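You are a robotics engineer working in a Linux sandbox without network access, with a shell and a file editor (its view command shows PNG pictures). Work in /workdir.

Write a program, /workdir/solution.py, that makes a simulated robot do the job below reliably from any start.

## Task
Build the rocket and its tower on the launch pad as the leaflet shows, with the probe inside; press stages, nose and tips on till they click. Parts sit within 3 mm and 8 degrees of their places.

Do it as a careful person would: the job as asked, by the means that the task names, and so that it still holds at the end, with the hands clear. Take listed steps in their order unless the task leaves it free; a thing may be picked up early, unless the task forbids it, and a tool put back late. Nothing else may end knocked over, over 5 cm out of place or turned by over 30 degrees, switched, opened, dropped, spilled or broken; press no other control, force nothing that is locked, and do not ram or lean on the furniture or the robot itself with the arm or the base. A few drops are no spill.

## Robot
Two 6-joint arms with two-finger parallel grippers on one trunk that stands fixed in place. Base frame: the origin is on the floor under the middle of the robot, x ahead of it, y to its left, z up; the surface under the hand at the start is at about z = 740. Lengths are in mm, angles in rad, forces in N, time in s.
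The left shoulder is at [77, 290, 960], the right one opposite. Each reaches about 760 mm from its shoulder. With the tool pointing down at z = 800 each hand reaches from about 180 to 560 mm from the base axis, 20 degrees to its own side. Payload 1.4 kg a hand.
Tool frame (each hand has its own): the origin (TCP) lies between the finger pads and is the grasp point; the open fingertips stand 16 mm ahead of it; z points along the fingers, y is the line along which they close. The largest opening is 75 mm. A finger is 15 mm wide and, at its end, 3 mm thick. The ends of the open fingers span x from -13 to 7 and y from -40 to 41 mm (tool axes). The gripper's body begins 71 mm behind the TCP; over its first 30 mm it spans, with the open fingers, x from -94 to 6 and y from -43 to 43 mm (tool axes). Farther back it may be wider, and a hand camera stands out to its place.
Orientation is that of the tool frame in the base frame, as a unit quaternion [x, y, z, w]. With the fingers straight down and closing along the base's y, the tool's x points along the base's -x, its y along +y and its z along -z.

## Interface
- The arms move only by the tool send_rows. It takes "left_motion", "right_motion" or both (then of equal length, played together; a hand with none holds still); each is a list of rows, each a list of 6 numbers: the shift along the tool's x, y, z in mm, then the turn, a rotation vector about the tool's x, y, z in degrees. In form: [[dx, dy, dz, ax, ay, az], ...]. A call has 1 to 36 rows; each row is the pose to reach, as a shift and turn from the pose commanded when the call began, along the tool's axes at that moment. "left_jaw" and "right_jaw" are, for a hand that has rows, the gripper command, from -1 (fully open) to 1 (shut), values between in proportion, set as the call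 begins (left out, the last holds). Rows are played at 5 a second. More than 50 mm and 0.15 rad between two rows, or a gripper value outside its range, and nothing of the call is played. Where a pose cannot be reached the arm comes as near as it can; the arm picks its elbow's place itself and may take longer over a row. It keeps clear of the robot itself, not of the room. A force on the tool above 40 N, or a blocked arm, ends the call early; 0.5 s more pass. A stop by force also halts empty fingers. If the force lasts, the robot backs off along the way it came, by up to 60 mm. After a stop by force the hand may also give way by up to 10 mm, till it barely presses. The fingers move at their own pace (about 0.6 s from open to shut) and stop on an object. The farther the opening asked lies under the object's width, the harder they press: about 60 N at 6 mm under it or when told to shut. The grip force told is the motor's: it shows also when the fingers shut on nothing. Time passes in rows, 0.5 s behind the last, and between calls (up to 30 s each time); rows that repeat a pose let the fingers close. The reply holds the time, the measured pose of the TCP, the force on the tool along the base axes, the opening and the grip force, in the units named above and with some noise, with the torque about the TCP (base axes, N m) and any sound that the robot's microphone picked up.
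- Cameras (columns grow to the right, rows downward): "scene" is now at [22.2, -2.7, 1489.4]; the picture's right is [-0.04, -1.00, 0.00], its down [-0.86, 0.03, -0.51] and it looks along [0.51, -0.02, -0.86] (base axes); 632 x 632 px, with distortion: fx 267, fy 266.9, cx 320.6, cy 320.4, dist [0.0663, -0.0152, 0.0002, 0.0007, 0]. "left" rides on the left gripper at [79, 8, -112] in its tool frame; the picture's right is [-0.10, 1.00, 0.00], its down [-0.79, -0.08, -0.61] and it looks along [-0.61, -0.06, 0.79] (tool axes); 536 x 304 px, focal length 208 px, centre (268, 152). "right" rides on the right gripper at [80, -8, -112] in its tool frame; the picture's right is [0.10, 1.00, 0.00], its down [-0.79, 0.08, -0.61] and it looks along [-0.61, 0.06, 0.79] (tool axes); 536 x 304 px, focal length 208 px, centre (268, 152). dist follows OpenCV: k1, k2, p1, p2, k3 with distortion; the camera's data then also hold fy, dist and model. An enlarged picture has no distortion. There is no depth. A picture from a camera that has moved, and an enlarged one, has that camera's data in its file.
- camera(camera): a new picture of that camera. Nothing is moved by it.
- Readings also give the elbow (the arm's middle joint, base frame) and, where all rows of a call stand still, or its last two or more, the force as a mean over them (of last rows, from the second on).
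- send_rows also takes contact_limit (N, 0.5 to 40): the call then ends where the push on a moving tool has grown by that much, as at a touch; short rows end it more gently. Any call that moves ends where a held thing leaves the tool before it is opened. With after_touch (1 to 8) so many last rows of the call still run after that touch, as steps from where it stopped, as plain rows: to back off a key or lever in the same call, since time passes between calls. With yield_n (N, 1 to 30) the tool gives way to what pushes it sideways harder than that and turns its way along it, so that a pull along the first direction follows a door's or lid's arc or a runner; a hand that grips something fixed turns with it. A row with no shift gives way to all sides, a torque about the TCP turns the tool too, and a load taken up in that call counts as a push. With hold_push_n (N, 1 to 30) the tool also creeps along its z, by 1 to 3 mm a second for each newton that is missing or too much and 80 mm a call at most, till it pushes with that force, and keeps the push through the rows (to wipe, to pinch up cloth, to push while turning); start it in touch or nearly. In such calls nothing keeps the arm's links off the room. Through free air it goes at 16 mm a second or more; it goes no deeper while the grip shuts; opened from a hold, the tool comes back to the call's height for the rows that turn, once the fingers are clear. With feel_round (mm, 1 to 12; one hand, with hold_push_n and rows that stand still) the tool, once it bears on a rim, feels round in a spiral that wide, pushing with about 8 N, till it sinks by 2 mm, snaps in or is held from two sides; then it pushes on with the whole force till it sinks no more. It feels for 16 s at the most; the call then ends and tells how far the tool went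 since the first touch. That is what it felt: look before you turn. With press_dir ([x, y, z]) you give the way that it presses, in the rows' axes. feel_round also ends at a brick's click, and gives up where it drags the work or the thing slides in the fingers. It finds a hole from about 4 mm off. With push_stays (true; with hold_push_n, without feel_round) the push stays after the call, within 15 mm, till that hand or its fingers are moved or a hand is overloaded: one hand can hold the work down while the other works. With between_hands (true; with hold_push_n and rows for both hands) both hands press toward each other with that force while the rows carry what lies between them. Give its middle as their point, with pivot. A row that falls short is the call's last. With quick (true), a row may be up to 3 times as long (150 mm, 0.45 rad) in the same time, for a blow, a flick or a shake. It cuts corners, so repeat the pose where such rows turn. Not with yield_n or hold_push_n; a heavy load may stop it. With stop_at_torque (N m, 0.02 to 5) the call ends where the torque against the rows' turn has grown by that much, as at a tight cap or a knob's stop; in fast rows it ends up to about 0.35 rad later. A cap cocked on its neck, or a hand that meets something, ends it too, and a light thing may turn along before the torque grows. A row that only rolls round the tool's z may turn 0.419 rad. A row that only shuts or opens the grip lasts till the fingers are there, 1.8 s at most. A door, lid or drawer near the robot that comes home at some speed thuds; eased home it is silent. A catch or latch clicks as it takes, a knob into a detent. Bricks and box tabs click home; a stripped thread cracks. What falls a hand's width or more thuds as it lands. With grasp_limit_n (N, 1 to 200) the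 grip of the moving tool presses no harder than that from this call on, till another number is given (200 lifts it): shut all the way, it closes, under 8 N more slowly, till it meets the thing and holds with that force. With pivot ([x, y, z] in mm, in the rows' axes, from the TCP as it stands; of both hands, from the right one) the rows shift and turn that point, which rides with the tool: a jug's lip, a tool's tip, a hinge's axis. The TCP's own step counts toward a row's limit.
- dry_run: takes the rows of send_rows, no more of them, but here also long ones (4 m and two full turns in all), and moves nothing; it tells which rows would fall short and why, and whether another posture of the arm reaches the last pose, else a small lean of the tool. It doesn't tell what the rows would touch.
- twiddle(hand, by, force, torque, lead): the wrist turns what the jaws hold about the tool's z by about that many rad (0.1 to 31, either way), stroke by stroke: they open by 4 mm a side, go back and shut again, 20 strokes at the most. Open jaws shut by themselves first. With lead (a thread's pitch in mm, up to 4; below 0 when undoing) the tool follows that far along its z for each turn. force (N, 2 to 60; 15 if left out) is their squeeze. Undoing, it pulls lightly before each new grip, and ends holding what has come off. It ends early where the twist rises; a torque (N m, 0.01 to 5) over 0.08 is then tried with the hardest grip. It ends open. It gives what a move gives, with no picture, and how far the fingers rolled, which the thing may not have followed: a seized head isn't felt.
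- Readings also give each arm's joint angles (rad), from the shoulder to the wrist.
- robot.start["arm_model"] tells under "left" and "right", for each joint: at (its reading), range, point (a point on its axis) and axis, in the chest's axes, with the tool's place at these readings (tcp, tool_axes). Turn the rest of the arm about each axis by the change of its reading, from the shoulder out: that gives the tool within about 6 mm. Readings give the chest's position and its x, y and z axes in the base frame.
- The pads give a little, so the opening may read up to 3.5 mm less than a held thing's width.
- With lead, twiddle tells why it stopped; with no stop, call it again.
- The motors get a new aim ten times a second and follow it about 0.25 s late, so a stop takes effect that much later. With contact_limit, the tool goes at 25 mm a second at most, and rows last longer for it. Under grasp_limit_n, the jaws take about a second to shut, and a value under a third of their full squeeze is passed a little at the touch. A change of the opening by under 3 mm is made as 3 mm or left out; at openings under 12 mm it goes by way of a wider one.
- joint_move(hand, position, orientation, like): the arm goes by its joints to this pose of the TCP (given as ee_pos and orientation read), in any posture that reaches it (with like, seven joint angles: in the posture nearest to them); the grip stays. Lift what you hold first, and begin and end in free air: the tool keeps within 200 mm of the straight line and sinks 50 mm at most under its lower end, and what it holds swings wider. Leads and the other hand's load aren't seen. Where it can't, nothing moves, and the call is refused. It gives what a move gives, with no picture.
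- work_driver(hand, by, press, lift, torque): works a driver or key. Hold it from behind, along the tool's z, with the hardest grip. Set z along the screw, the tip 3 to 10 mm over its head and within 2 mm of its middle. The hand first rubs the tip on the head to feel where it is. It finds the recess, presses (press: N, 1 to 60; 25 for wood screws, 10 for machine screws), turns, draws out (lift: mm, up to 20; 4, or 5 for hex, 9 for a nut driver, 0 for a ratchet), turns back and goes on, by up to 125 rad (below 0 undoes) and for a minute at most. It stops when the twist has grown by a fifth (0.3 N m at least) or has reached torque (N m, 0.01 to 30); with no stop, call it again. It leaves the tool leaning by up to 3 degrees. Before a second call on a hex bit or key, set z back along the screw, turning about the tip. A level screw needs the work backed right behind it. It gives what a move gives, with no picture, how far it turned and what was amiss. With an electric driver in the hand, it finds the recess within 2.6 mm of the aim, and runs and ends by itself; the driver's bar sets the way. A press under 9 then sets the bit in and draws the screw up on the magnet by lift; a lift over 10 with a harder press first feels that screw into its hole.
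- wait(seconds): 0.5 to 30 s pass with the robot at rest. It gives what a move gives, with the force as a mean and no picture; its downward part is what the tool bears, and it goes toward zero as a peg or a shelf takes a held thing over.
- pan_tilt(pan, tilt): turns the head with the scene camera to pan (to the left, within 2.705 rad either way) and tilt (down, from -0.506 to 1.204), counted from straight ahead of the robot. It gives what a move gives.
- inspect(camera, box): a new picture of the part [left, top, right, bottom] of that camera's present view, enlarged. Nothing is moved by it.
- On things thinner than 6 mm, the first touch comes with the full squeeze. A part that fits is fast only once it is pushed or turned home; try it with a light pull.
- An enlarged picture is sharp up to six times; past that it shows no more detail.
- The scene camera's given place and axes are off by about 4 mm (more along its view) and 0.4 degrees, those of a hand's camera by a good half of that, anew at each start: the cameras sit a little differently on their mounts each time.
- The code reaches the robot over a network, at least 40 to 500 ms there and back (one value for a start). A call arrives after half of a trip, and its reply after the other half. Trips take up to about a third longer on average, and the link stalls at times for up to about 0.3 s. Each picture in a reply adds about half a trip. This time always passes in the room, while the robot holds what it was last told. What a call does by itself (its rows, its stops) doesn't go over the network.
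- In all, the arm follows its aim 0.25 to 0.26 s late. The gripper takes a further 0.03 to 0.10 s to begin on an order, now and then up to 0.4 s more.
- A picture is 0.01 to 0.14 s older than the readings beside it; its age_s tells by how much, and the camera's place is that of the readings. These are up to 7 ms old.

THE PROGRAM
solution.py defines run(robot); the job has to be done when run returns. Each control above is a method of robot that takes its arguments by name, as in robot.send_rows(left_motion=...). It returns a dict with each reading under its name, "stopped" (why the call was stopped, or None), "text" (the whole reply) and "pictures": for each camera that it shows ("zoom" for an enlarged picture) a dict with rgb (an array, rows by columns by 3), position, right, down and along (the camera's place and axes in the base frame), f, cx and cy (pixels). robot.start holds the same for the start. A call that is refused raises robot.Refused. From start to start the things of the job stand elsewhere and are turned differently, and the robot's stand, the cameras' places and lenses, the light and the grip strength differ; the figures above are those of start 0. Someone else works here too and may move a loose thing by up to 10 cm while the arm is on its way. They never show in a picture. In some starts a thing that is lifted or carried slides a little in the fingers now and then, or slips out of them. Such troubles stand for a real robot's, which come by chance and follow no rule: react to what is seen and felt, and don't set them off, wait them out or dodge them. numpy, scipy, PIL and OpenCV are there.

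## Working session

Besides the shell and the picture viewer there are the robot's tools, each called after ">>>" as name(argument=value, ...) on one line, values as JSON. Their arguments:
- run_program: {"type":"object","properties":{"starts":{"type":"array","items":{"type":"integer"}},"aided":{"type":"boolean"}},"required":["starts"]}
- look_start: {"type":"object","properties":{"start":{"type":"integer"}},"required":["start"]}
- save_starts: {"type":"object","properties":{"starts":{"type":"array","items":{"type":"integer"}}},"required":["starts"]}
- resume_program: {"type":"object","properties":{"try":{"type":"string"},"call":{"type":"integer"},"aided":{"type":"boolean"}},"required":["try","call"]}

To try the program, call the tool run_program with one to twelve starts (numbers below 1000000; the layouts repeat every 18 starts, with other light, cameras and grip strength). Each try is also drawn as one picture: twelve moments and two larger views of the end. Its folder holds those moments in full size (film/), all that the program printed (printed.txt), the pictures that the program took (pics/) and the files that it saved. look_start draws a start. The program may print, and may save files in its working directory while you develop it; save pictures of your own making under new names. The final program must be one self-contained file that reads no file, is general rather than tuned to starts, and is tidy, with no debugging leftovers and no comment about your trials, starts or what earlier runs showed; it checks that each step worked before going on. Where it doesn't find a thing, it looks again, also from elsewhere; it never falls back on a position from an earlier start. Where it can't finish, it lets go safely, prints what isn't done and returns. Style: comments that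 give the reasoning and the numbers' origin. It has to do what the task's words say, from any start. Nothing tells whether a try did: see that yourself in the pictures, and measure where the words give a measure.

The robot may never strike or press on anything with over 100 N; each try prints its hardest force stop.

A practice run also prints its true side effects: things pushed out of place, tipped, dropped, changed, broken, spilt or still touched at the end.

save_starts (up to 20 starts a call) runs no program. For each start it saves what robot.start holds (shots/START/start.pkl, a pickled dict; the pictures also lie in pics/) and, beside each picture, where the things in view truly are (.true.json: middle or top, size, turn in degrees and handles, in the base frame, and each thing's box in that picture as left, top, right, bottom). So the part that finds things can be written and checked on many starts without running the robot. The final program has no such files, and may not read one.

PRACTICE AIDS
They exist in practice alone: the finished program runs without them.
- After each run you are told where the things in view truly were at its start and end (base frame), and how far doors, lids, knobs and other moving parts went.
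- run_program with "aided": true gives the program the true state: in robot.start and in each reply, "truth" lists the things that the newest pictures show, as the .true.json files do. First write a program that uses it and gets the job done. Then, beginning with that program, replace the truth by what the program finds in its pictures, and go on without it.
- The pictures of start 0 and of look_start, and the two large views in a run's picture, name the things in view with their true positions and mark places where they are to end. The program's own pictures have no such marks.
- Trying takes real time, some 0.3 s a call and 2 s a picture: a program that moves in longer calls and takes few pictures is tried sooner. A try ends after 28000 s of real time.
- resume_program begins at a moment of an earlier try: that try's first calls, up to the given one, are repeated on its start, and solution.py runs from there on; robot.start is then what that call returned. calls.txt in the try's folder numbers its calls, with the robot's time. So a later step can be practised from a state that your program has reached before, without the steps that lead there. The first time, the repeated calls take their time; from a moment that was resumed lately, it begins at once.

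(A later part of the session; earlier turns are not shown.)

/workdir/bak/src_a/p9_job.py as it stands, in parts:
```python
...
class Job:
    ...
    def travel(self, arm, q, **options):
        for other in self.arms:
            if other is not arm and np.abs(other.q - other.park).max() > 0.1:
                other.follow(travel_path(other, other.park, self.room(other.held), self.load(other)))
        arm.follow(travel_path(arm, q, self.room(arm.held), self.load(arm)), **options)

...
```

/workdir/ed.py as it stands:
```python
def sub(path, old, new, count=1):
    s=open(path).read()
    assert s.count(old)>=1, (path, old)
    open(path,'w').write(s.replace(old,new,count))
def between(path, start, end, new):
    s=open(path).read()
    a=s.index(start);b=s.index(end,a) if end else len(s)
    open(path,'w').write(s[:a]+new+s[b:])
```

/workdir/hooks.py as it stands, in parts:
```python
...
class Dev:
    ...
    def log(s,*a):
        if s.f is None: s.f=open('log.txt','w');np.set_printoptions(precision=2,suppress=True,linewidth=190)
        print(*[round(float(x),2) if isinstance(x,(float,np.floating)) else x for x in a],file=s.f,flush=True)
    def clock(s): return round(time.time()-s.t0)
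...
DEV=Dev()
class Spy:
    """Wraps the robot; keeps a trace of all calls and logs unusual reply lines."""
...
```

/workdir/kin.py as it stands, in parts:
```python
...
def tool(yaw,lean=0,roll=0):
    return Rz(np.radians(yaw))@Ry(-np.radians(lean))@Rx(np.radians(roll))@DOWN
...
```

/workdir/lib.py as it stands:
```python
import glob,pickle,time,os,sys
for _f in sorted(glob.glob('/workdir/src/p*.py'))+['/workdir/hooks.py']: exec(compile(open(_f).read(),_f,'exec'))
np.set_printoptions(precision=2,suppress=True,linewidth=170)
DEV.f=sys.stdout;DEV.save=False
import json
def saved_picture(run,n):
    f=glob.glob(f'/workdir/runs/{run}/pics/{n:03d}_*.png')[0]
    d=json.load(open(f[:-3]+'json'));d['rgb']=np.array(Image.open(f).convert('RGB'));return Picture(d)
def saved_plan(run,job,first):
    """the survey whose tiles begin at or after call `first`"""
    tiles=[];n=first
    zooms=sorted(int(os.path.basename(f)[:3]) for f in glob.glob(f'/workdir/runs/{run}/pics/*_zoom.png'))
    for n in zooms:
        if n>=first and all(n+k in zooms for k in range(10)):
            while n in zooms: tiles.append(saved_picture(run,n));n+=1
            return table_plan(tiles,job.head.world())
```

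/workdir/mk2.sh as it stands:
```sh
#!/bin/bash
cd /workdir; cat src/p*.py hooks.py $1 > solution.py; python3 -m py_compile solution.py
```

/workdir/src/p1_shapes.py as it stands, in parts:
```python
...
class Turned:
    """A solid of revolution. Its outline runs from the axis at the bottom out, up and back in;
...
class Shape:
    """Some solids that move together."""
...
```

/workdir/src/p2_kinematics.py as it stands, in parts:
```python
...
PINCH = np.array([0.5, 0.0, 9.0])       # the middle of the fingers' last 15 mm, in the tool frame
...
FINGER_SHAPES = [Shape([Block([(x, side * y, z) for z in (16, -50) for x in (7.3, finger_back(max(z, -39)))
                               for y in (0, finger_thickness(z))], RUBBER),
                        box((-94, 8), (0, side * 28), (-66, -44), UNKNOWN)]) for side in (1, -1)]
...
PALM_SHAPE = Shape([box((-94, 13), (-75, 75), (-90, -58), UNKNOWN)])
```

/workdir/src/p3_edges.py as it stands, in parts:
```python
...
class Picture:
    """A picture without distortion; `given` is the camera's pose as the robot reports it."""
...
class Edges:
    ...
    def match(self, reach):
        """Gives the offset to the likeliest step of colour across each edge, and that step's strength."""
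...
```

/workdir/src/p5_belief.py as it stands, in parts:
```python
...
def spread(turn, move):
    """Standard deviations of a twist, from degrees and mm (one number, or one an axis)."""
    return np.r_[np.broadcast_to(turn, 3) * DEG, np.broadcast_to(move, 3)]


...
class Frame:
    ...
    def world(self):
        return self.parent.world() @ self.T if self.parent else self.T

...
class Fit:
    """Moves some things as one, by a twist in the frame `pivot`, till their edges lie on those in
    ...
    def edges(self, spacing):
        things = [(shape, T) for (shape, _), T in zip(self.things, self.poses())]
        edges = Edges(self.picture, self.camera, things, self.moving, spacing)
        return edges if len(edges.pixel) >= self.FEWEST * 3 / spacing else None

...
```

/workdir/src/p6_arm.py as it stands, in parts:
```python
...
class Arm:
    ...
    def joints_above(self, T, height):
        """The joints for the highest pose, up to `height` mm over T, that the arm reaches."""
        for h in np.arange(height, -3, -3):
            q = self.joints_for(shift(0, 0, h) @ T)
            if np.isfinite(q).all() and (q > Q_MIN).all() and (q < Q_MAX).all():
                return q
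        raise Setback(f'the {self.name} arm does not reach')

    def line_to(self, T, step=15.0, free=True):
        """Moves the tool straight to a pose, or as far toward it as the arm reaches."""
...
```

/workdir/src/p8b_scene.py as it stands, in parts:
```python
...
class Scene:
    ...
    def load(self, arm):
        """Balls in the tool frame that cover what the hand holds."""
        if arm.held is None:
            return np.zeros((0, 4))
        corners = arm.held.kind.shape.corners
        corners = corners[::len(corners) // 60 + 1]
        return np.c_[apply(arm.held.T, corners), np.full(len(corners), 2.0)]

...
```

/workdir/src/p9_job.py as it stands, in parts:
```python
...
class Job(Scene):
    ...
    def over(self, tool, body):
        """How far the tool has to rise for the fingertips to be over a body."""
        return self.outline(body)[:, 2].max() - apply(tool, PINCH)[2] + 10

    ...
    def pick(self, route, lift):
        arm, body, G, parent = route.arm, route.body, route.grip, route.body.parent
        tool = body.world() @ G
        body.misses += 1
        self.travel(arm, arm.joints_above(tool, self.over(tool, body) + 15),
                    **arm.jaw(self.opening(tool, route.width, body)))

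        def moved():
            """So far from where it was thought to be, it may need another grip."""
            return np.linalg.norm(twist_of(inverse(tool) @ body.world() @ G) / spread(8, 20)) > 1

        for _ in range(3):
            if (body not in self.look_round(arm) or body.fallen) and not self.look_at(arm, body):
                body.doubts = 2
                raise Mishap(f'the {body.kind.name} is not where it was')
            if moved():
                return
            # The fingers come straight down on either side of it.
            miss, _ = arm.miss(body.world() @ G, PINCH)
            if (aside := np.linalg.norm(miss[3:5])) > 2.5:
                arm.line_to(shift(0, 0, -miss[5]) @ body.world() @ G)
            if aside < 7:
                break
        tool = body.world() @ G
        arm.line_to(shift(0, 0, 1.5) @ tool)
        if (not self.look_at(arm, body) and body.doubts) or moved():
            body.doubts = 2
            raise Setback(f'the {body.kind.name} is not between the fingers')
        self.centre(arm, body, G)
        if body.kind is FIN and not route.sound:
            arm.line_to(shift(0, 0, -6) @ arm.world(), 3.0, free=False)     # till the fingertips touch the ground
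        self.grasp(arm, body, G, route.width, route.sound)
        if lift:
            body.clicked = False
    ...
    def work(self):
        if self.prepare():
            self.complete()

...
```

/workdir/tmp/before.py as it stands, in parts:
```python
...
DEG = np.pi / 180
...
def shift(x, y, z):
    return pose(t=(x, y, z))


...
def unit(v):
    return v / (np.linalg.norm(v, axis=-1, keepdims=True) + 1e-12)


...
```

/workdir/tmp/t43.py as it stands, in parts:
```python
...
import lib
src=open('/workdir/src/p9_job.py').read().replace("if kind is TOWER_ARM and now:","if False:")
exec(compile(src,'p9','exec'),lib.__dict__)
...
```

```bash
cd /workdir && cat > tmp/e.py <<'P'
from ed import sub
f='src/p9_job.py'
sub(f,'''        tool = body.world() @ G
        body.misses += 1
        self.travel(arm, arm.joints_above(tool, self.over(tool, body) + 15),
''','''        tool = body.world() @ G
        body.misses += 1
        # The fingers come straight down on either side of it. Rolled by 30 degrees, the hand has its lower finger
        # 8 mm nearer to the part's flank than a level one: it keeps aside by most of that till it is down.
        wide = shift(*-11 * tool[2, 1] * unit(tool[:3, 1] * [1, 1, 0]))
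        self.travel(arm, arm.joints_above(wide @ tool, self.over(tool, body) + 15),
''')
sub(f,'''            # The fingers come straight down on either side of it.
            miss, _ = arm.miss(body.world() @ G, PINCH)
            if (aside := np.linalg.norm(miss[3:5])) > 2.5:
                arm.line_to(shift(0, 0, -miss[5]) @ body.world() @ G)
''','''            miss, _ = arm.miss(wide @ body.world() @ G, PINCH)
            if (aside := np.linalg.norm(miss[3:5])) > 2.5:
                arm.line_to(shift(0, 0, -miss[5]) @ wide @ body.world() @ G)
''')
sub(f,'''        arm.line_to(shift(0, 0, 1.5) @ tool)
''','''        arm.line_to(shift(0, 0, 1.5) @ wide @ tool)
''')
P
PYTHONPATH=. python3 tmp/e.py; cat > body_n.py <<'P'
def run(robot):
    job=Job(Spy(robot))
    class Stop(BaseException): pass
    old=job.advance
    def advance(step):
        if step>0 or DEV.calls>110: raise Stop
        old(step)
    job.advance=advance
    try: job.work()
    except Stop: pass
    DEV.log('end',DEV.clock())
P
./mk2.sh body_n.py
```

```text
(no output)
```

>>> run_program(starts=[143,125], aided=true)

```text
start 143: the program crashed; ended at 76 s after 27 calls; force stops 0; side effects: none; picture: runs/063_start143/film.png
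truly, at the start (base frame, mm): rocket tail middle [491.0, 234.0, 774.0], turned -70.0 degrees; rocket fin middle [417.0, 113.0, 766.0], turned 2.0 degrees; rocket fin middle [419.0, 77.0, 766.0], turned 2.0 degrees; rocket fin middle [420.0, 41.0, 766.0], turned 2.0 degrees; rocket fin middle [421.0, 5.0, 766.0], turned 2.0 degrees; space probe middle [609.0, 323.0, 755.0], turned -19.0 degrees; side booster middle [361.0, 233.0, 777.0], turned -9.0 degrees; side booster middle [646.0, -273.0, 777.0], turned -26.0 degrees; side booster middle [379.0, -79.0, 777.0], turned -31.0 degrees; side booster middle [732.0, -44.0, 777.0], turned 90.0 degrees; launch tower middle [580.0, 207.0, 817.0], turned -114.0 degrees; tower arm middle [551.0, -124.0, 746.0], turned 155.0 degrees; lower tank middle [482.0, 458.0, 767.0], turned 15.0 degrees; tapered collar middle [351.0, 435.0, 755.0], turned -102.0 degrees; upper tank middle [399.0, 323.0, 759.0], turned -117.0 degrees; nose cone middle [687.0, 202.0, 758.0], turned 16.0 degrees
truly, at the end (base frame, mm): rocket tail middle [491.0, 234.0, 774.0], turned -70.0 degrees; rocket fin middle [417.0, 113.0, 766.0], turned 2.0 degrees; rocket fin middle [419.0, 77.0, 766.0], turned 2.0 degrees; rocket fin middle [420.0, 41.0, 766.0], turned 2.0 degrees; rocket fin middle [421.0, 5.0, 766.0], turned 2.0 degrees; space probe middle [609.0, 323.0, 755.0], turned -19.0 degrees; side booster middle [361.0, 233.0, 777.0], turned -9.0 degrees; side booster middle [646.0, -273.0, 777.0], turned -26.0 degrees; side booster middle [379.0, -79.0, 777.0], turned -31.0 degrees; side booster middle [732.0, -44.0, 777.0], turned 90.0 degrees; launch tower middle [580.0, 207.0, 817.0], turned -114.0 degrees; tower arm middle [551.0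, -124.0, 746.0], turned 155.0 degrees; lower tank middle [482.0, 458.0, 767.0], turned 15.0 degrees; tapered collar middle [351.0, 435.0, 755.0], turned -102.0 degrees; upper tank middle [399.0, 323.0, 759.0], turned -117.0 degrees; nose cone middle [687.0, 202.0, 758.0], turned 16.0 degrees
Traceback (most recent call last):
  File "solution.py", line 3051, in run
    try: job.work()
         ~~~~~~~~^^
  File "solution.py", line 2937, in work
    self.complete()
    ~~~~~~~~~~~~~^^
  File "solution.py", line 2942, in complete
    self.build()
    ~~~~~~~~~~^^
  File "solution.py", line 2869, in build
    DEV.checkpoint(self)  # dev
    ~~~~~~~~~~~~~~^^^^^^
  File "solution.py", line 2988, in checkpoint
    with open('ck/%d.pkl'%s.calls,'wb') as f: P(f).dump(job)
                                              ~~~~~~~~~^^^^^
AttributeError: Can't get local object 'run.<locals>.advance'

start 125: the program crashed; ended at 72 s after 27 calls; force stops 0; side effects: none; picture: runs/063_start125/film.png
truly, at the start (base frame, mm): rocket tail middle [491.0, 234.0, 774.0], turned -70.0 degrees; rocket fin middle [417.0, 113.0, 766.0], turned 2.0 degrees; rocket fin middle [419.0, 77.0, 766.0], turned 2.0 degrees; rocket fin middle [420.0, 41.0, 766.0], turned 2.0 degrees; rocket fin middle [421.0, 5.0, 766.0], turned 2.0 degrees; space probe middle [609.0, 323.0, 755.0], turned -19.0 degrees; side booster middle [361.0, 233.0, 777.0], turned -9.0 degrees; side booster middle [646.0, -273.0, 777.0], turned -26.0 degrees; side booster middle [379.0, -79.0, 777.0], turned -31.0 degrees; side booster middle [732.0, -44.0, 777.0], turned 90.0 degrees; launch tower middle [580.0, 207.0, 817.0], turned -114.0 degrees; tower arm middle [551.0, -124.0, 746.0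], turned 155.0 degrees; lower tank middle [482.0, 458.0, 767.0], turned 15.0 degrees; tapered collar middle [351.0, 435.0, 755.0], turned -102.0 degrees; upper tank middle [399.0, 323.0, 759.0], turned -117.0 degrees; nose cone middle [687.0, 202.0, 758.0], turned 16.0 degrees
truly, at the end (base frame, mm): rocket tail middle [491.0, 234.0, 774.0], turned -70.0 degrees; rocket fin middle [417.0, 113.0, 766.0], turned 2.0 degrees; rocket fin middle [419.0, 77.0, 766.0], turned 2.0 degrees; rocket fin middle [420.0, 41.0, 766.0], turned 2.0 degrees; rocket fin middle [421.0, 5.0, 766.0], turned 2.0 degrees; space probe middle [609.0, 323.0, 755.0], turned -19.0 degrees; side booster middle [361.0, 233.0, 777.0], turned -9.0 degrees; side booster middle [646.0, -273.0, 777.0], turned -26.0 degrees; side booster middle [379.0, -79.0, 777.0], turned -31.0 degrees; side booster middle [732.0, -44.0, 777.0], turned 90.0 degrees; launch tower middle [580.0, 207.0, 817.0], turned -114.0 degrees; tower arm middle [551.0, -124.0, 746.0], turned 155.0 degrees; lower tank middle [482.0, 458.0, 767.0], turned 15.0 degrees; tapered collar middle [351.0, 435.0, 755.0], turned -102.0 degrees; upper tank middle [399.0, 323.0, 759.0], turned -117.0 degrees; nose cone middle [687.0, 202.0, 758.0], turned 16.0 degrees
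Traceback (most recent call last):
  File "solution.py", line 3051, in run
    try: job.work()
         ~~~~~~~~^^
  File "solution.py", line 2937, in work
    self.complete()
    ~~~~~~~~~~~~~^^
  File "solution.py", line 2942, in complete
    self.build()
    ~~~~~~~~~~^^
  File "solution.py", line 2869, in build
    DEV.checkpoint(self)  # dev
    ~~~~~~~~~~~~~~^^^^^^
  File "solution.py", line 2988, in checkpoint
    with open('ck/%d.pkl'%s.calls,'wb') as f: P(f).dump(job)
                                              ~~~~~~~~~^^^^^
AttributeError: Can't get local object 'run.<locals>.advance'
```

```bash
cd /workdir && cat > body_n.py <<'P'
class Stop(BaseException): pass
_advance=Job.advance
def advance(self,step):
    if step>0 or DEV.calls>75: raise Stop
    _advance(self,step)
Job.advance=advance
def run(robot):
    job=Job(Spy(robot))
    try: job.work()
    except Stop: pass
    DEV.log('end',DEV.clock())
P
./mk2.sh body_n.py
```

```text
(no output)
```

>>> run_program(starts=[143,125], aided=true)

```text
start 143: the program ran to its end; ended at 220 s after 84 calls; force stops 0; side effects: rocket tail is still touched; picture: runs/064_start143/film.png
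truly, at the start (base frame, mm): rocket tail middle [491.0, 234.0, 774.0], turned -70.0 degrees; rocket fin middle [417.0, 113.0, 766.0], turned 2.0 degrees; rocket fin middle [419.0, 77.0, 766.0], turned 2.0 degrees; rocket fin middle [420.0, 41.0, 766.0], turned 2.0 degrees; rocket fin middle [421.0, 5.0, 766.0], turned 2.0 degrees; space probe middle [609.0, 323.0, 755.0], turned -19.0 degrees; side booster middle [361.0, 233.0, 777.0], turned -9.0 degrees; side booster middle [646.0, -273.0, 777.0], turned -26.0 degrees; side booster middle [379.0, -79.0, 777.0], turned -31.0 degrees; side booster middle [732.0, -44.0, 777.0], turned 90.0 degrees; launch tower middle [580.0, 207.0, 817.0], turned -114.0 degrees; tower arm middle [551.0, -124.0, 746.0], turned 155.0 degrees; lower tank middle [482.0, 458.0, 767.0], turned 15.0 degrees; tapered collar middle [351.0, 435.0, 755.0], turned -102.0 degrees; upper tank middle [399.0, 323.0, 759.0], turned -117.0 degrees; nose cone middle [687.0, 202.0, 758.0], turned 16.0 degrees
truly, at the end (base frame, mm): rocket tail middle [490.0, 235.0, 797.0], turned -70.0 degrees; rocket fin middle [417.0, 113.0, 766.0], turned 2.0 degrees; rocket fin middle [419.0, 77.0, 766.0], turned 2.0 degrees; rocket fin middle [420.0, 41.0, 766.0], turned 2.0 degrees; rocket fin middle [421.0, 5.0, 766.0], turned 2.0 degrees; space probe middle [609.0, 323.0, 755.0], turned -19.0 degrees; side booster middle [361.0, 233.0, 777.0], turned -9.0 degrees; side booster middle [646.0, -273.0, 777.0], turned -26.0 degrees; side booster middle [379.0, -79.0, 777.0], turned -31.0 degrees; side booster middle [732.0, -44.0, 777.0], turned 90.0 degrees; launch tower middle [579.0, 207.0, 817.0], turned -118.0 degrees; tower arm middle [551.0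, -124.0, 746.0], turned 155.0 degrees; lower tank middle [482.0, 458.0, 767.0], turned 15.0 degrees; tapered collar middle [351.0, 435.0, 755.0], turned -102.0 degrees; upper tank middle [399.0, 323.0, 759.0], turned -117.0 degrees; nose cone middle [356.0, -184.0, 758.0], turned -69.0 degrees
Setback: the nose is not where it was
Setback: the nose is not between the fingers
Setback: the nose is not between the fingers
Setback: the nose is not between the fingers

start 125: the program ran to its end; ended at 189 s after 90 calls; force stops 0; side effects: none; picture: runs/064_start125/film.png
truly, at the start (base frame, mm): rocket tail middle [491.0, 234.0, 774.0], turned -70.0 degrees; rocket fin middle [417.0, 113.0, 766.0], turned 2.0 degrees; rocket fin middle [419.0, 77.0, 766.0], turned 2.0 degrees; rocket fin middle [420.0, 41.0, 766.0], turned 2.0 degrees; rocket fin middle [421.0, 5.0, 766.0], turned 2.0 degrees; space probe middle [609.0, 323.0, 755.0], turned -19.0 degrees; side booster middle [361.0, 233.0, 777.0], turned -9.0 degrees; side booster middle [646.0, -273.0, 777.0], turned -26.0 degrees; side booster middle [379.0, -79.0, 777.0], turned -31.0 degrees; side booster middle [732.0, -44.0, 777.0], turned 90.0 degrees; launch tower middle [580.0, 207.0, 817.0], turned -114.0 degrees; tower arm middle [551.0, -124.0, 746.0], turned 155.0 degrees; lower tank middle [482.0, 458.0, 767.0], turned 15.0 degrees; tapered collar middle [351.0, 435.0, 755.0], turned -102.0 degrees; upper tank middle [399.0, 323.0, 759.0], turned -117.0 degrees; nose cone middle [687.0, 202.0, 758.0], turned 16.0 degrees
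truly, at the end (base frame, mm): rocket tail middle [560.0, 31.0, 787.0], turned -90.0 degrees; rocket fin middle [417.0, 113.0, 766.0], turned 2.0 degrees; rocket fin middle [419.0, 77.0, 766.0], turned 2.0 degrees; rocket fin middle [420.0, 41.0, 766.0], turned 2.0 degrees; rocket fin middle [421.0, 5.0, 766.0], turned 2.0 degrees; side booster middle [361.0, 233.0, 777.0], turned -9.0 degrees; side booster middle [646.0, -273.0, 777.0], turned -26.0 degrees; side booster middle [379.0, -79.0, 777.0], turned -31.0 degrees; side booster middle [732.0, -44.0, 777.0], turned 90.0 degrees; launch tower middle [579.0, 207.0, 817.0], turned -115.0 degrees; tower arm middle [551.0, -124.0, 746.0], turned 155.0 degrees; upper tank middle [399.0, 323.0, 759.0], turned -117.0 degrees; nose cone middle [350.0, -186.0, 758.0], turned -100.0 degrees; booster tip middle [443.0, -237.0, 754.0], turned -28.0 degrees; booster tip middle [447.0, -100.0, 754.0], turned -119.0 degrees; booster tip middle [684.0, -119.0, 754.0], turned -178.0 degrees
Setback: the nose is not between the fingers
```

```bash
cd /workdir && for s in 143 125; do sed -n '/== step/,$p' runs/064_start$s/log.txt | cut -c1-200 | head -48; done
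```

```text
== step 0 pick nose left cost 19.84 lean 45 at [665. 186. 768.] table short 0.0 t 76 call 27
    travel 73 [164 174 174 174 174 174 174 174 174 174 174 174 174 174 174 174 174 174 174 174 174 174 174 174 174 174 174 174 174 174 174 174 174 174 174 164 128]
    travel 76 [145 174 174 174 174 174 174 174 174 174 174 174 174 174 174 174 174 174 174 174 174 174 174 174 174 174 174 174 174 174 166 154 126  87  58  38  15   0]
      pic orient 164 0.41 [-0.18  0.17  0.06  2.19  2.71  4.03]
      pic 8 nosee:110/0.43/0.6 tower:56/0.59/0.6
      pic 9 nosee:227/0.25/2.8
      pic err nose [-7.18 -1.9   0.05] tilt 104.36 105
!! SETBACK the nose is not where it was
== recover ['nose']
      pic 10 nosee:66/0.96/2.1 tower:108/0.48/2.7
== step 0 pick nose left cost 19.88 lean 45 at [663. 187. 769.] table short 0.0 t 98 call 34
    travel 13 [35 54 59 52 32 12  6]
      pic orient 166 0.68 [-0.06  0.08 -0.04  0.35  0.6   1.24]
      pic 11 nosee:109/0.61/0.2 tower:55/0.64/0.2
      pic 12 nosee:208/0.30/1.1
      pic err nose [-8.23 -0.98  0.33] tilt 104.66 105
!! SETBACK the nose is not between the fingers
== recover ['nose']
      pic 13 nosee:113/0.60/1.0 tower:53/0.55/0.2
== step 0 pick nose left cost 23.86 lean 45 at [663. 187. 769.] table short 0.0 t 115 call 40
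    travel 15 [ 6 27 45 54 53 33 13  7]
      pic orient 166 0.69 [-0.02  0.05 -0.    0.12 -0.01  0.68]
      pic 14 nosee:110/0.76/0.3 tower:55/0.60/0.4
      pic 15 nosee:208/0.23/0.1
      pic err nose [-8.25 -0.76  0.31] tilt 104.68 105
!! SETBACK the nose is not between the fingers
== recover ['nose']
      pic 16 nosee:115/0.62/0.9 tower:59/0.54/0.1
== step 0 pick nose left cost 26.86 lean 38 at [664. 188. 770.] table short 0.0 t 137 call 47
    travel 16 [11 30 50 55 46 34 16  8]
      pic orient 247 0.5 [ 0.   -0.   -0.   -0.38 -0.02  0.31]
      pic 17 nosee:113/0.55/0.2 tower:136/0.48/0.6
      pic 18 nosee:208/0.18/0.4
      pic err nose [-8.3  -0.5   0.29] tilt 104.7 105
!! SETBACK the nose is not between the fingers
== recover ['nose']
      pic 19 nosee:116/0.53/0.5 tower:63/0.21/0.3
== step 0 pick nose left cost 30.95 lean 45 at [663. 188. 769.] table short 0.0 t 159 call 56
    travel 18 [10 23 42 51 52 52 43 22  6]
      pic orient 171 0.62 [-0.   -0.   -0.01 -0.05  0.06  0.03]
      pic 20 nosee:110/0.68/0.4 tower:57/0.53/0.1
      pic 21 nosee:208/0.31/2.1
      pic err nose [-8.28 -0.34  0.31] tilt 104.63 105
  centred after 0 [ 0.15 -0.09  0.27  1.58  1.52 -0.61]
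  gripped 38.6
      pic 22 nosee:205/0.36/1.1
      pic err nose [-8.16 -0.78  0.97] tilt 104.7 104
      pic 23 
== step 0 pick nose left cost 20.19 lean 46 at [672. 193. 768.] table short 0.0 t 74 call 27
    travel 73 [165 174 174 174 174 174 174 174 174 174 174 174 174 174 174 174 174 174 174 174 174 174 174 174 174 174 174 174 174 174 174 174 174 174 174 164 128]
    travel 77 [145 174 174 174 174 174 174 174 174 174 174 174 174 174 174 174 174 174 174 174 174 174 174 174 174 174 174 174 174 174 171 160 150 107  71  46  27   7   0]
      pic orient 150 0.69 [-0.02  0.33  0.75  7.84 -3.25 -2.85]
      pic 8 nosee:112/0.87/0.7 tower:26/0.89/1.5
      pic 9 nosee:208/0.19/1.8
      pic err nose [-1.8   6.24 -0.53] tilt 103.91 105
!! SETBACK the nose is not between the fingers
== recover ['nose']
      pic 10 nosee:113/0.90/0.3 tower:74/0.72/0.7
== step 0 pick nose left cost 23.31 lean 39 at [670. 195. 768.] table short 0.0 t 97 call 36
    travel 17 [ 9 31 50 56 50 43 25 12  9]
      pic orient 243 0.88 [ 0.03  0.02  0.01 -0.19  0.12  0.74]
      pic 11 nosee:113/0.90/0.4 tower:141/0.90/0.6
      pic 12 nosee:208/0.60/0.6
      pic err nose [-1.54  6.3  -0.55] tilt 103.67 105
  centred after 2 [-1.66  1.72 -0.5  -0.87 -0.83  0.56]
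  gripped 39.1
      pic 13 nosee:204/0.12/1.5
      pic err nose [-3.06  5.97 -0.2 ] tilt 103.68 105
      pic 14 nosee:17/0.96/0.5
      pic err nose [-2.71  6.58  0.43] tilt 103.65 105
  lifted True [-0.   -0.01 -0.   -0.28 -0.03  0.  ] 39.1
== step 0 deliver nose left cost 15.28 lean 40 at [ 336. -167.  768.] table short 0.0 t 119 call 48
    travel 50 [ 12  24  34  51  70  83  94 112 135 162 174 174 174 174 174 174 174 174 167 163 153 115  80  52  43]
      pic orient 392 0.86 [-0.24  0.25 -0.1   0.81  1.98  1.12]
      pic 15 boosr:138/0.95/1.0 boosr:50/0.90/0.3 boosr:25/0.80/0.2 tipp:18/1.00/0.3 towem:133/0.67/0.4 nosee:102/0.49/1.0
      pic err nose [-1.04  2.64  0.86] tilt 104.29 108
      pic 16 nosee:204/0.78/2.0
      pic err nose [-1.12  2.44  1.57] tilt 104.77 108
  put down [ 0.54 -0.61 -0.1  -2.36 -2.99  1.98] [-0.2, -0.6, 2.0]
      pic 17 nosee:226/0.61/0.7
      pic err nose [-0.75  1.84 -0.09] tilt 102.53 104
== step 0 pick tail left cost 0.26 lean 30 at [484. 240. 786.] seat short 0 t 148 call 59
    travel 49 [ 47  61  55  54  62  64  64  71  83  98 115 133 137 119 102  87  76  69  68  74  85  99  78  63  28]
      pic orient 1367 0.85 [-0.09  0.    0.06  0.59  0.06  0.41]
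      pic 18 padd:256/0.83/0.3 rackk:160/0.94/1.0 finn:33/0.78/0.2 finn:40/0.85/0.2 finn:44/0.82/0.2 finn:48/0.79/0.4 taill:450/0.89/0.2 boosr:55/0.87/0.3 tipp:21/1.00/0.1 probe:51/0.95/0.4 tower:98/0
      pic err tower arm [0.   2.44 0.23] tilt 0.0 0
      pic 19 taill:702/0.79/0.7
      pic err tail [-3.62  4.26 -0.01] tilt 0.0 0
  centred after 1 [ 0.3  -0.36  0.03  0.98 -0.22  0.37]
  gripped 47.1
      pic 20 taill:685/0.83/0.9
      pic err tail [-3.66  4.91  0.11] tilt 0.6 1
  lifted True [-0.23 -0.1   0.12  0.25 -0.61 -0.01] 47.1
== step 0 deliver tail left cost 0.18 lean 30 at [555.  39. 798.] seat short 0 t 160 call 68
    travel 42 [ 44  56  56  71  90 118 126 110  96  84  74  70  70  73  76  81  89  98  85  74  46]
      pic orient 430 0.9 [-0.01 -0.01 -0.01  0.12 -0.01 -0.13]
```

```bash
cd /workdir && python3 - <<'P'
import cv2,numpy as np
L=[('143',8),('143',9),('143',12),('143',18),('143',22),('125',9),('125',12),('125',13),('125',16)]
ims=[cv2.imread(f'runs/064_start{s}/ov/{n:03d}.jpg') for s,n in L]
cv2.imwrite('tmp/m.png',np.vstack([np.hstack(ims[k:k+3]) for k in (0,3,6)]))
P
sed -n 1,177p src/p1_shapes.py | grep -n "class Turned" -A62; sed -n 55,78p src/p0_head.py; grep -n "UNKNOWN\|GLINT" src/p0_head.py src/p1_shapes.py
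```

```text
24:class Turned:
25-    """A solid of revolution. Its outline runs from the axis at the bottom out, up and back in;
26-    each (radius, height, colour) gives the colour of the stretch that ends there."""
27-
28-    def __init__(self, outline, at=(0, 0)):
29-        self.r, self.z, colour = np.array(outline, float).T
30-        self.colour = colour[1:].astype(int)
31-        self.at = np.array([at[0], at[1], 0.0])
32-        self.dr, self.dz = np.diff(self.r), np.diff(self.z)
33-        # A ring shows where the colour changes or the outline bends by over 20 degrees.
34-        bends = np.abs(wrap(np.diff(np.arctan2(self.dz, self.dr))))
35-        self.creases = 1 + np.flatnonzero((np.diff(self.colour) != 0) | (bends > 20 * DEG))
36-
37-    def arc(self, k, start, end):
38-        a = start + (end - start) * fractions(abs(end - start) * self.r[k])
39-        c, s = np.cos(a), np.sin(a)
40-        return np.c_[self.r[k] * c, self.r[k] * s, self.z[k] + 0 * a] + self.at, np.c_[-s, c, 0 * a]
41-
42-    def fixed_edges(self):
43-        return [self.arc(k, 0, 2 * np.pi) for k in self.creases]
44-
45-    def outline_edges(self, eye):
46-        """Where the sight from `eye` grazes it: down both sides of each conical stretch, and along
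47-        the rings between those, from the end of one such line to the start of the next."""
48-        e, aside = eye - self.at, {}
49-        toward = np.arctan2(e[1], e[0])
50-        for k in np.flatnonzero(self.dz > 1.5):
51-            r, z, dr, dz = self.r[k], self.z[k], self.dr[k], self.dz[k]
52-            cos = (r + dr * (e[2] - z) / dz) / (np.hypot(e[0], e[1]) + 1e-9)
53-            aside[k] = np.arccos(np.clip(cos, -1, 1))
54-            for side in (-1, 1):
55-                a = toward + side * aside[k]
56-                if abs(cos) < 1:
57-                    s = fractions(np.hypot(dr, dz))[:, None]
58-                    along = np.array([dr * np.cos(a), dr * np.sin(a), dz])
59-                    foot = np.array([r * np.cos(a), r * np.sin(a), z]) + self.at
60-                    yield foot + s * along, np.tile(unit(along), (len(s), 1))
61-                if k not in self.creases and r * abs(aside[k] - aside.get(k - 1, aside[k])) > 2 * EDGE_STEP:
62-                    yield self.arc(k, toward + side * aside[k - 1], a)
63-
64-    def hit(self, eye, rays):
65-        """For each ray: distance to the first face it meets, that face's normal and its colour."""
66-        e = eye - self.at
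67-        dx, dy, dw = rays.T[:, :, None]
68-        r, z, dr = self.r[:-1], self.z[:-1], self.dr
69-        flat = np.abs(self.dz) < 0.05
70-        dz = np.where(flat, 1.0, self.dz)
71-        r0, r1 = r + dr * (e[2] - z) / dz, dr * dw / dz     # the cone's radius along the ray
72-        a, b = dx * dx + dy * dy - r1 * r1, e[0] * dx + e[1] * dy - r0 * r1
73-        with np.errstate(invalid='ignore', divide='ignore'):
74-            root = np.sqrt(b * b - a * (e[0] ** 2 + e[1] ** 2 - r0 * r0))
75-            t = np.where(flat, (z - e[2]) / dw, (-b - np.sign(dz) * root) / a)
76-            s = np.where(flat, (np.hypot(e[0] + t * dx, e[1] + t * dy) - r) / (dr + 1e-9),
77-                         (e[2] + t * dw - z) / dz)
78-            t = np.where((s >= 0) & (s <= 1) & (t > 0), t, np.inf)
79-        k = t.argmin(1)
80-        t = t.min(1)
81-        out = unit(e[:2] + np.where(np.isfinite(t), t, 0)[:, None] * rays[:, :2])
82-        return t, unit(np.c_[out * self.dz[k, None], -dr[k]]), self.colour[k]
83-
84-    def corners(self):
85-        a = np.arange(12) * np.pi / 6
86-        return np.vstack([np.c_[r * np.cos(a), r * np.sin(a), z + 0 * a]

def adjoint(T):
    """Takes a twist in the frame T to the same twist in T's parent frame."""
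    A = np.zeros((6, 6))
    A[:3, :3] = A[3:, 3:] = T[:3, :3]
    A[3:, :3] = np.cross(T[:3, 3], T[:3, :3].T).T
    return A


def unit(v):
    return v / (np.linalg.norm(v, axis=-1, keepdims=True) + 1e-12)


def wrap(angle, period=2 * np.pi):
    return (angle + period / 2) % period - period / 2


def yaw_of(T):
    return np.arctan2(T[1, 0], T[0, 0])


def on_table(x, y, yaw=0.0):
    return shift(x, y, TABLE_Z) @ rot(2, yaw)

src/p1_shapes.py:7:# UNKNOWN stands for whatever has no one colour (a lattice, print, the room). GLINT is gold that mirrors
src/p1_shapes.py:9:(UNKNOWN, GLINT, WOOD, WHITE, RED, BLUE, BLACK, YELLOW, NAVY, SILVER, SLATE, GREY, RUBBER, GOLD) = range(14)
src/p1_shapes.py:158:        edges = [e for s in solids if np.any(s.colour != UNKNOWN) for e in s.fixed_edges()]
```

View /workdir/tmp/m.png

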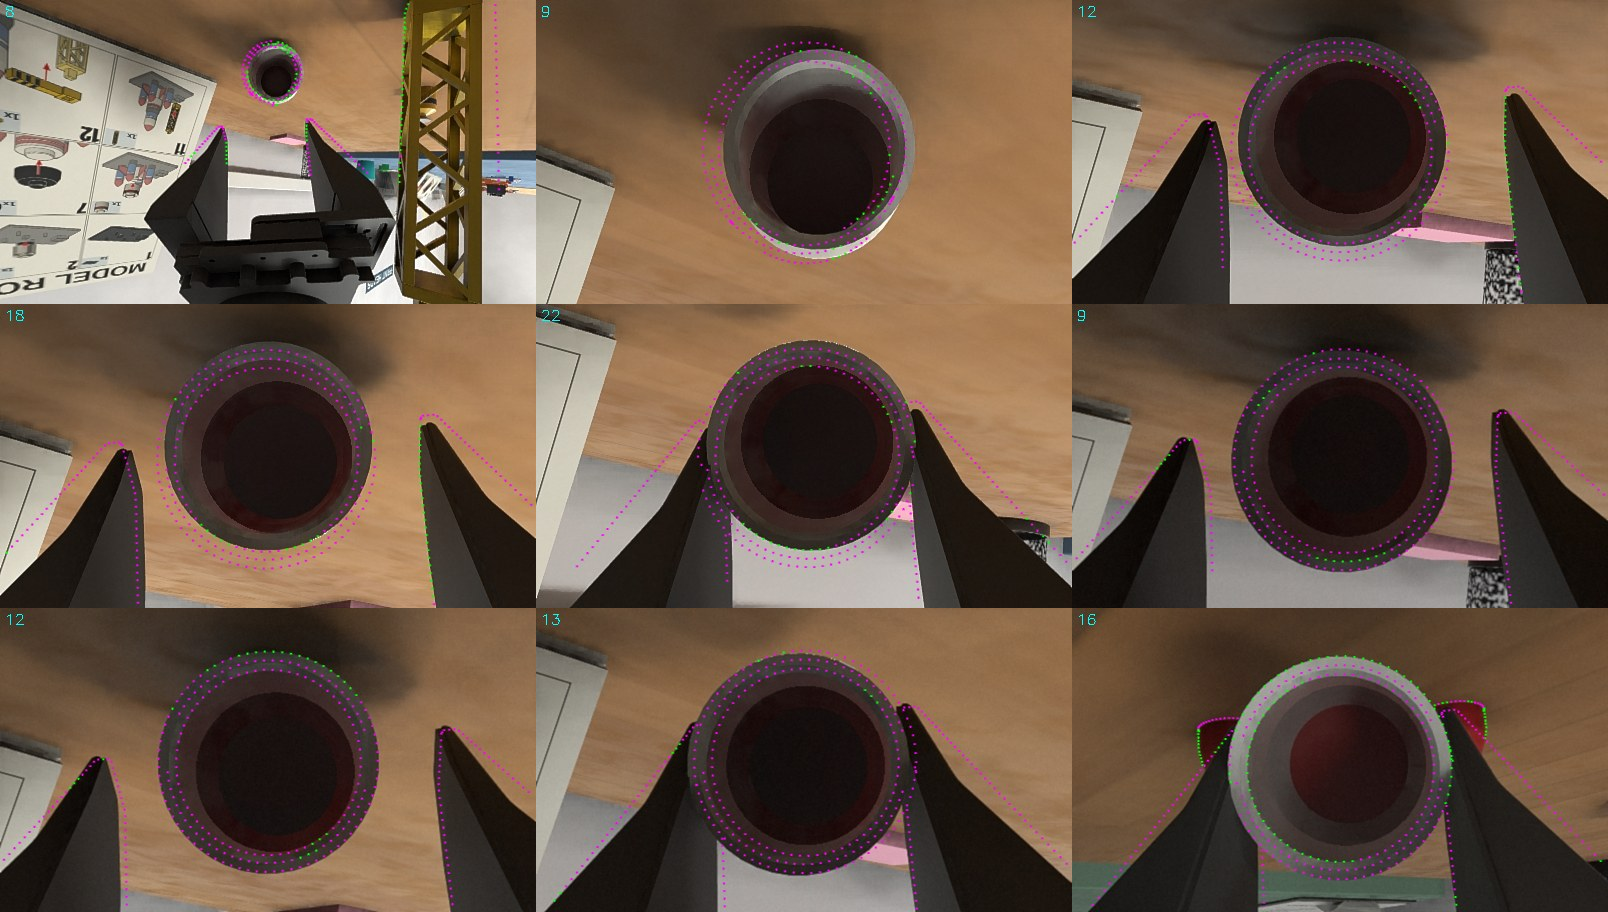

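```bash
cd /workdir && sed -n 1,22p src/p1_shapes.py; grep -l scenes2 t*.py; cat > t46.py <<'P'
"""Refits the nose in recorded pictures with variants of its shape."""
from lib import *
KINDS={v.name:v for k,v in list(globals().items()) if isinstance(v,Kind) and k not in('ASTRIDE',)}
def records(run):
    f=open(f'{run}/scenes2.pkl','rb')
    files=sorted((x for x in glob.glob(run+'/pics/*.json') if not os.path.basename(x).startswith('000')),key=lambda x:int(os.path.basename(x).split('_')[0]))
    while True:
        try: r=pickle.load(f)
        except Exception: return
        if r['pic']<len(files): r['file']=files[r['pic']];yield r
top=[(20, 22, WHITE), (16.9, 34.1, WHITE), (12.8, 42.7, RED), (8.4, 50.2, RED),(2, 57, RED), (0, 57, RED)]
V={'now':[(0, 34, 0), (13.5, 34, UNKNOWN), (17, 21, GREY), (17, 1.3, GREY), (18.4, 0, WHITE), (20, 0, WHITE)],
   'grey':[(0, 34, 0), (13.5, 34, UNKNOWN), (17, 21, GREY), (17, 1.3, GREY), (18.4, 0, GREY), (20, 0, GREY)],
   'silver':[(0, 34, 0), (13.5, 34, UNKNOWN), (17, 21, GREY), (17, 1.3, GREY), (18.4, 0, SILVER), (20, 0, SILVER)],
   'slate':[(0, 34, 0), (13.5, 34, UNKNOWN), (17, 21, SLATE), (17, 1.3, SLATE), (18.4, 0, GREY), (20, 0, GREY)],
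   }
V={k:Shape([Turned(v+top)]) for k,v in V.items()}
out=[];rng=np.random.default_rng(0)
for run in sys.argv[2:]:
    if not os.path.exists(run+'/scenes2.pkl'): continue
    for r in records(run):
        i=[k for k,b in enumerate(r['bodies']) if b[0]=='nose' and b[4] and b[4][0]>60 and not b[2]]
        if not i: continue
        i=i[0];T=r['bodies'][i][1];sight=unit(T[:3,3]-r['cam'][:3,3]);ang=np.degrees(np.arccos(sight@T[:3,2]))
        if ang>75: continue
        d=json.load(open(r['file']));d['rgb']=np.array(Image.open(r['file'][:-4]+'png').convert('RGB'));pic=Picture(d)
        own=[(s,r['tool']@shift(0,side*r['opening']/2,0)) for s,side in zip(FINGER_SHAPES,(1,-1))]+[(PALM_SHAPE,r['tool'])]
        row=[]
        for k,S in V.items():
            things=[(S if j==i else KINDS[b[0]].shape,b[1]) for j,b in enumerate(r['bodies'])]+own
            fit=Fit(pic,r['cam'],things,[i],T,np.diag(spread(1.5,1.5)**2),rng);row.append((fit.share,np.linalg.norm(fit.twist[3:]),np.linalg.norm(fit.twist[:2])/DEG))
        out.append((run,r['n'],ang,r['bodies'][i][4][1],row))
pickle.dump((list(V),out),open(sys.argv[1],'wb'))
P
(python3 t46.py tmp/n1.pkl runs/064* runs/044_* runs/046_* > tmp/o1.txt 2>&1 &); time python3 t46.py tmp/n2.pkl runs/045_* runs/040_* runs/047_*; sleep 5; cat tmp/o1.txt
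cat > t47.py <<'P'
import pickle,numpy as np
np.set_printoptions(precision=2,suppress=True,linewidth=170)
names,a=pickle.load(open('tmp/n1.pkl','rb'));a+=pickle.load(open('tmp/n2.pkl','rb'))[1]
ang=np.array([x[2] for x in a]);S=np.array([x[4] for x in a]);print(names)
for lo,hi in((0,12),(12,25),(25,45),(45,75)):
    m=(ang>=lo)&(ang<hi);print(lo,hi,m.sum(),'mean',S[m,:,0].mean(0),'p10',np.percentile(S[m,:,0],10,axis=0),'<.45',(S[m,:,0]<.45).sum(0),'shift',S[m,:,1].mean(0),'tilt',S[m,:,2].mean(0))
for x in a:
    if min(r[0] for r in x[4])<.5: print(x[0],x[1],round(x[2]),round(x[3],2),np.array(x[4])[:,0])
P
python3 t47.py
```

```text
# ---------------------------------------------------------------------------
# Shapes: turned solids and convex blocks, which rays can hit and which have edges
# ---------------------------------------------------------------------------

# Colours as the scene camera shows them in neutral light: on walls, which the wood tints, and on tops.
# UNKNOWN stands for whatever has no one colour (a lattice, print, the room). GLINT is gold that mirrors
# what is near: the head sees its colour, but no edge can be foretold on it.
(UNKNOWN, GLINT, WOOD, WHITE, RED, BLUE, BLACK, YELLOW, NAVY, SILVER, SLATE, GREY, RUBBER, GOLD) = range(14)
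WALLS = np.array([(0, 0, 0), (135, 98, 31), (108, 77, 52), (159, 149, 143), (118, 36, 32), (41, 65, 121), (39, 32, 29),
                  (145, 111, 23), (40, 35, 44), (145, 144, 146), (64, 63, 68), (62, 60, 63), (35, 34, 35),
                  (135, 98, 31)], np.float32)
TOPS = np.array([(0, 0, 0), (205, 163, 74), (154, 113, 77), (220, 219, 218), (169, 44, 46), (51, 94, 180), (56, 55, 56),
                 (220, 183, 46), (36, 40, 66), (171, 170, 173), (92, 93, 101), (108, 106, 112), (48, 47, 48),
                 (205, 163, 74)], np.float32)
EDGE_STEP = 1.6     # mm between the points at which an edge is looked for


def fractions(length):
    n = int(length / EDGE_STEP + 0.37) + 1
    return (np.arange(n) + 0.5) / n

real	0m30.266s
user	0m28.703s
sys	0m1.154s
Traceback (most recent call last):
  File "/workdir/t47.py", line 3, in <module>
    names,a=pickle.load(open('tmp/n1.pkl','rb'));a+=pickle.load(open('tmp/n2.pkl','rb'))[1]
                        ~~~~^^^^^^^^^^^^^^^^^^^
FileNotFoundError: [Errno 2] No such file or directory: 'tmp/n1.pkl'
```

```bash
cd /workdir && sleep 10; cat tmp/o1.txt; python3 t47.py
```

```text
['now', 'grey', 'silver', 'slate']
0 12 35 mean [0.58 0.45 0.61 0.35] p10 [0.25 0.18 0.27 0.18] <.45 [14 24 11 27] shift [0.92 1.28 0.81 1.46] tilt [0.13 0.13 0.12 0.1 ]
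12 25 31 mean [0.76 0.57 0.77 0.56] p10 [0.43 0.15 0.5  0.22] <.45 [ 4  8  2 11] shift [0.79 1.21 0.81 1.35] tilt [0.3  0.34 0.29 0.31]
25 45 37 mean [0.91 0.78 0.89 0.77] p10 [0.82 0.64 0.8  0.65] <.45 [0 0 0 0] shift [0.3  0.35 0.3  0.33] tilt [0.2  0.24 0.22 0.24]
45 75 345 mean [0.83 0.74 0.83 0.74] p10 [0.65 0.51 0.7  0.54] <.45 [ 2 18  2 14] shift [0.29 0.66 0.29 0.63] tilt [0.27 0.45 0.32 0.47]
runs/064_start125 9 4 0.19 [0.2  0.17 0.17 0.14]
runs/064_start125 12 7 0.6 [0.17 0.65 0.64 0.45]
runs/064_start125 13 3 0.12 [0.11 0.19 0.1  0.18]
runs/064_start125 15 4 0.49 [0.41 0.3  0.48 0.32]
runs/064_start125 16 4 0.78 [0.85 0.18 0.65 0.2 ]
runs/064_start125 17 20 0.61 [0.64 0.12 0.55 0.19]
runs/064_start143 8 13 0.43 [0.6  0.48 0.5  0.52]
runs/064_start143 9 13 0.25 [0.32 0.43 0.33 0.46]
runs/064_start143 12 6 0.3 [0.31 0.23 0.27 0.24]
runs/064_start143 15 5 0.23 [0.32 0.26 0.3  0.25]
runs/064_start143 17 18 0.55 [0.43 0.66 0.53 0.68]
runs/064_start143 18 7 0.18 [0.21 0.37 0.28 0.3 ]
runs/064_start143 21 5 0.31 [0.33 0.24 0.25 0.2 ]
runs/064_start143 22 5 0.36 [0.3  0.32 0.29 0.39]
runs/064_start143 24 4 0.53 [0.41 0.41 0.4  0.4 ]
runs/064_start143 25 4 0.38 [0.39 0.29 0.45 0.18]
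runs/064_start143 26 15 0.87 [0.69 0.11 0.63 0.22]
runs/044_start84 182 62 0.6 [0.79 0.38 0.83 0.8 ]
runs/044_start90 197 57 0.66 [0.88 0.51 0.82 0.47]
runs/044_start90 198 53 0.84 [0.85 0.4  0.8  0.29]
runs/044_start90 199 53 0.75 [0.67 0.43 0.62 0.38]
runs/044_start90 200 53 0.69 [0.66 0.44 0.65 0.5 ]
runs/044_start90 202 53 0.74 [0.73 0.32 0.73 0.35]
runs/044_start91 180 16 0.31 [0.96 0.45 0.99 0.42]
runs/044_start91 181 15 0.79 [0.85 0.15 0.86 0.36]
runs/044_start91 184 6 0.82 [0.8  0.83 0.83 0.33]
runs/044_start91 186 12 0.72 [0.7  0.44 0.75 0.22]
runs/044_start91 189 59 0.89 [0.89 0.48 0.86 0.46]
runs/044_start91 191 59 0.79 [0.76 0.47 0.75 0.37]
runs/044_start92 188 52 0.58 [0.47 0.34 0.47 0.34]
runs/044_start92 189 52 0.33 [0.32 0.41 0.31 0.39]
runs/044_start92 190 51 0.48 [0.52 0.39 0.51 0.3 ]
runs/044_start93 179 62 0.47 [0.48 0.65 0.64 0.65]
runs/044_start94 187 61 0.91 [0.93 0.46 0.91 0.54]
runs/044_start94 188 61 0.78 [0.81 0.46 0.78 0.42]
runs/044_start95 208 62 0.77 [0.76 0.44 0.77 0.5 ]
runs/044_start96 118 11 0.63 [0.63 0.42 0.64 0.39]
runs/044_start96 183 2 0.87 [0.82 0.34 0.86 0.35]
runs/044_start96 184 3 0.88 [0.86 0.32 0.88 0.34]
runs/044_start96 185 19 0.51 [0.85 0.83 0.9  0.34]
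runs/044_start96 186 18 0.48 [0.36 0.4  0.4  0.34]
runs/044_start96 188 18 0.35 [0.39 0.45 0.46 0.38]
runs/044_start96 189 5 0.65 [0.69 0.26 0.7  0.09]
runs/044_start97 217 62 0.79 [0.79 0.47 0.81 0.56]
runs/046_start4 174 61 0.71 [0.69 0.31 0.71 0.39]
runs/046_start4 176 61 0.7 [0.75 0.62 0.76 0.38]
runs/046_start6 137 12 0.65 [0.62 0.22 0.63 0.27]
runs/045_start101 185 19 0.97 [0.98 0.52 0.99 0.49]
runs/045_start101 186 6 0.88 [0.76 0.17 0.77 0.13]
runs/045_start101 187 6 0.89 [0.89 0.17 0.87 0.17]
runs/045_start101 188 6 0.82 [0.83 0.37 0.83 0.34]
runs/045_start103 186 61 0.91 [0.93 0.49 0.89 0.57]
runs/045_start103 188 62 0.69 [0.72 0.49 0.73 0.35]
runs/045_start106 175 61 0.85 [0.9  0.5  0.89 0.5 ]
runs/045_start106 177 61 0.82 [0.82 0.48 0.82 0.51]
runs/045_start106 178 61 0.83 [0.84 0.29 0.79 0.54]
runs/045_start107 9 5 0.41 [0.38 0.19 0.33 0.19]
runs/045_start107 10 5 0.37 [0.36 0.31 0.34 0.32]
runs/045_start107 12 5 0.71 [0.73 0.44 0.66 0.43]
runs/045_start107 13 5 0.37 [0.45 0.42 0.53 0.23]
runs/045_start107 14 13 0.78 [0.79 0.53 0.79 0.14]
runs/045_start107 185 61 0.74 [0.73 0.41 0.73 0.51]
runs/045_start108 195 53 0.88 [0.91 0.45 0.9  0.42]
runs/045_start108 196 57 0.12 [0.14 0.09 0.15 0.08]
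runs/045_start108 204 62 0.9 [0.91 0.54 0.89 0.47]
runs/045_start108 205 62 0.9 [0.93 0.45 0.91 0.55]
runs/045_start109 184 15 0.31 [0.92 0.47 0.98 0.4 ]
runs/045_start109 185 15 0.82 [0.95 0.14 0.97 0.19]
runs/045_start109 186 4 0.74 [0.87 0.89 0.92 0.19]
runs/045_start109 188 5 0.76 [0.39 0.68 0.79 0.36]
runs/045_start109 190 21 0.9 [0.9  0.32 0.87 0.4 ]
runs/045_start109 194 62 0.76 [0.73 0.47 0.74 0.55]
runs/045_start109 195 62 0.66 [0.68 0.47 0.67 0.46]
runs/045_start109 196 62 0.69 [0.71 0.44 0.7  0.39]
runs/045_start109 197 62 0.67 [0.61 0.6  0.71 0.45]
runs/045_start110 260 60 0.87 [0.88 0.48 0.83 0.48]
runs/045_start110 261 60 0.77 [0.81 0.44 0.76 0.48]
runs/045_start110 262 60 0.78 [0.8  0.44 0.81 0.52]
```

```bash
cd /workdir && cat > t48.py <<'P'
import sys;sys.argv=sys.argv[:1]+['/tmp/x.pkl']
from t46 import *
ims=[]
V2={'grey':V['grey'],
    'red':Shape([Turned([(0, 34, 0), (13.5, 34, UNKNOWN), (17, 21, SLATE), (17, 1.3, SLATE), (18.4, 0, SLATE), (20, 0, SLATE)]+top)])}
for run,ns in (('runs/064_start125',(9,13,16)),('runs/064_start143',(12,18,22))):
  for r in records(run):
    if r['n'] not in ns: continue
    i=[k for k,b in enumerate(r['bodies']) if b[0]=='nose'][0];T=r['bodies'][i][1]
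    d=json.load(open(r['file']));d['rgb']=np.array(Image.open(r['file'][:-4]+'png').convert('RGB'));pic=Picture(d)
    own=[(s,r['tool']@shift(0,side*r['opening']/2,0)) for s,side in zip(FINGER_SHAPES,(1,-1))]+[(PALM_SHAPE,r['tool'])]
    for k,S in V2.items():
        things=[(S if j==i else KINDS[b[0]].shape,b[1]) for j,b in enumerate(r['bodies'])]+own
        fit=Fit(pic,r['cam'],things,[i],T,np.diag(spread(2,3)**2),rng)
        E=fit.edges(3.);off,st=E.match(2);im=(255*(pic.rgb/255)**.6).astype('u1')[:,:,::-1].copy()
        for p,o,t,c in zip(E.pixel,off,st,E.clear): cv2.circle(im,tuple(np.round(p*4).astype(int).tolist()),int(2+c/6),(0,255,0) if t>.1 and abs(o)<1.3 else (255,0,255),-1,cv2.LINE_AA,2)
        im=im[:,108:428].copy();cv2.putText(im,'%s %d %.2f'%(k,r['n'],fit.share),(4,16),0,.5,(0,255,255));ims.append(im)
cv2.imwrite('tmp/m.png',np.vstack([np.hstack(ims[k:k+4]) for k in range(0,len(ims),4)]))
P
python3 t48.py
```

```text
(no output)
```

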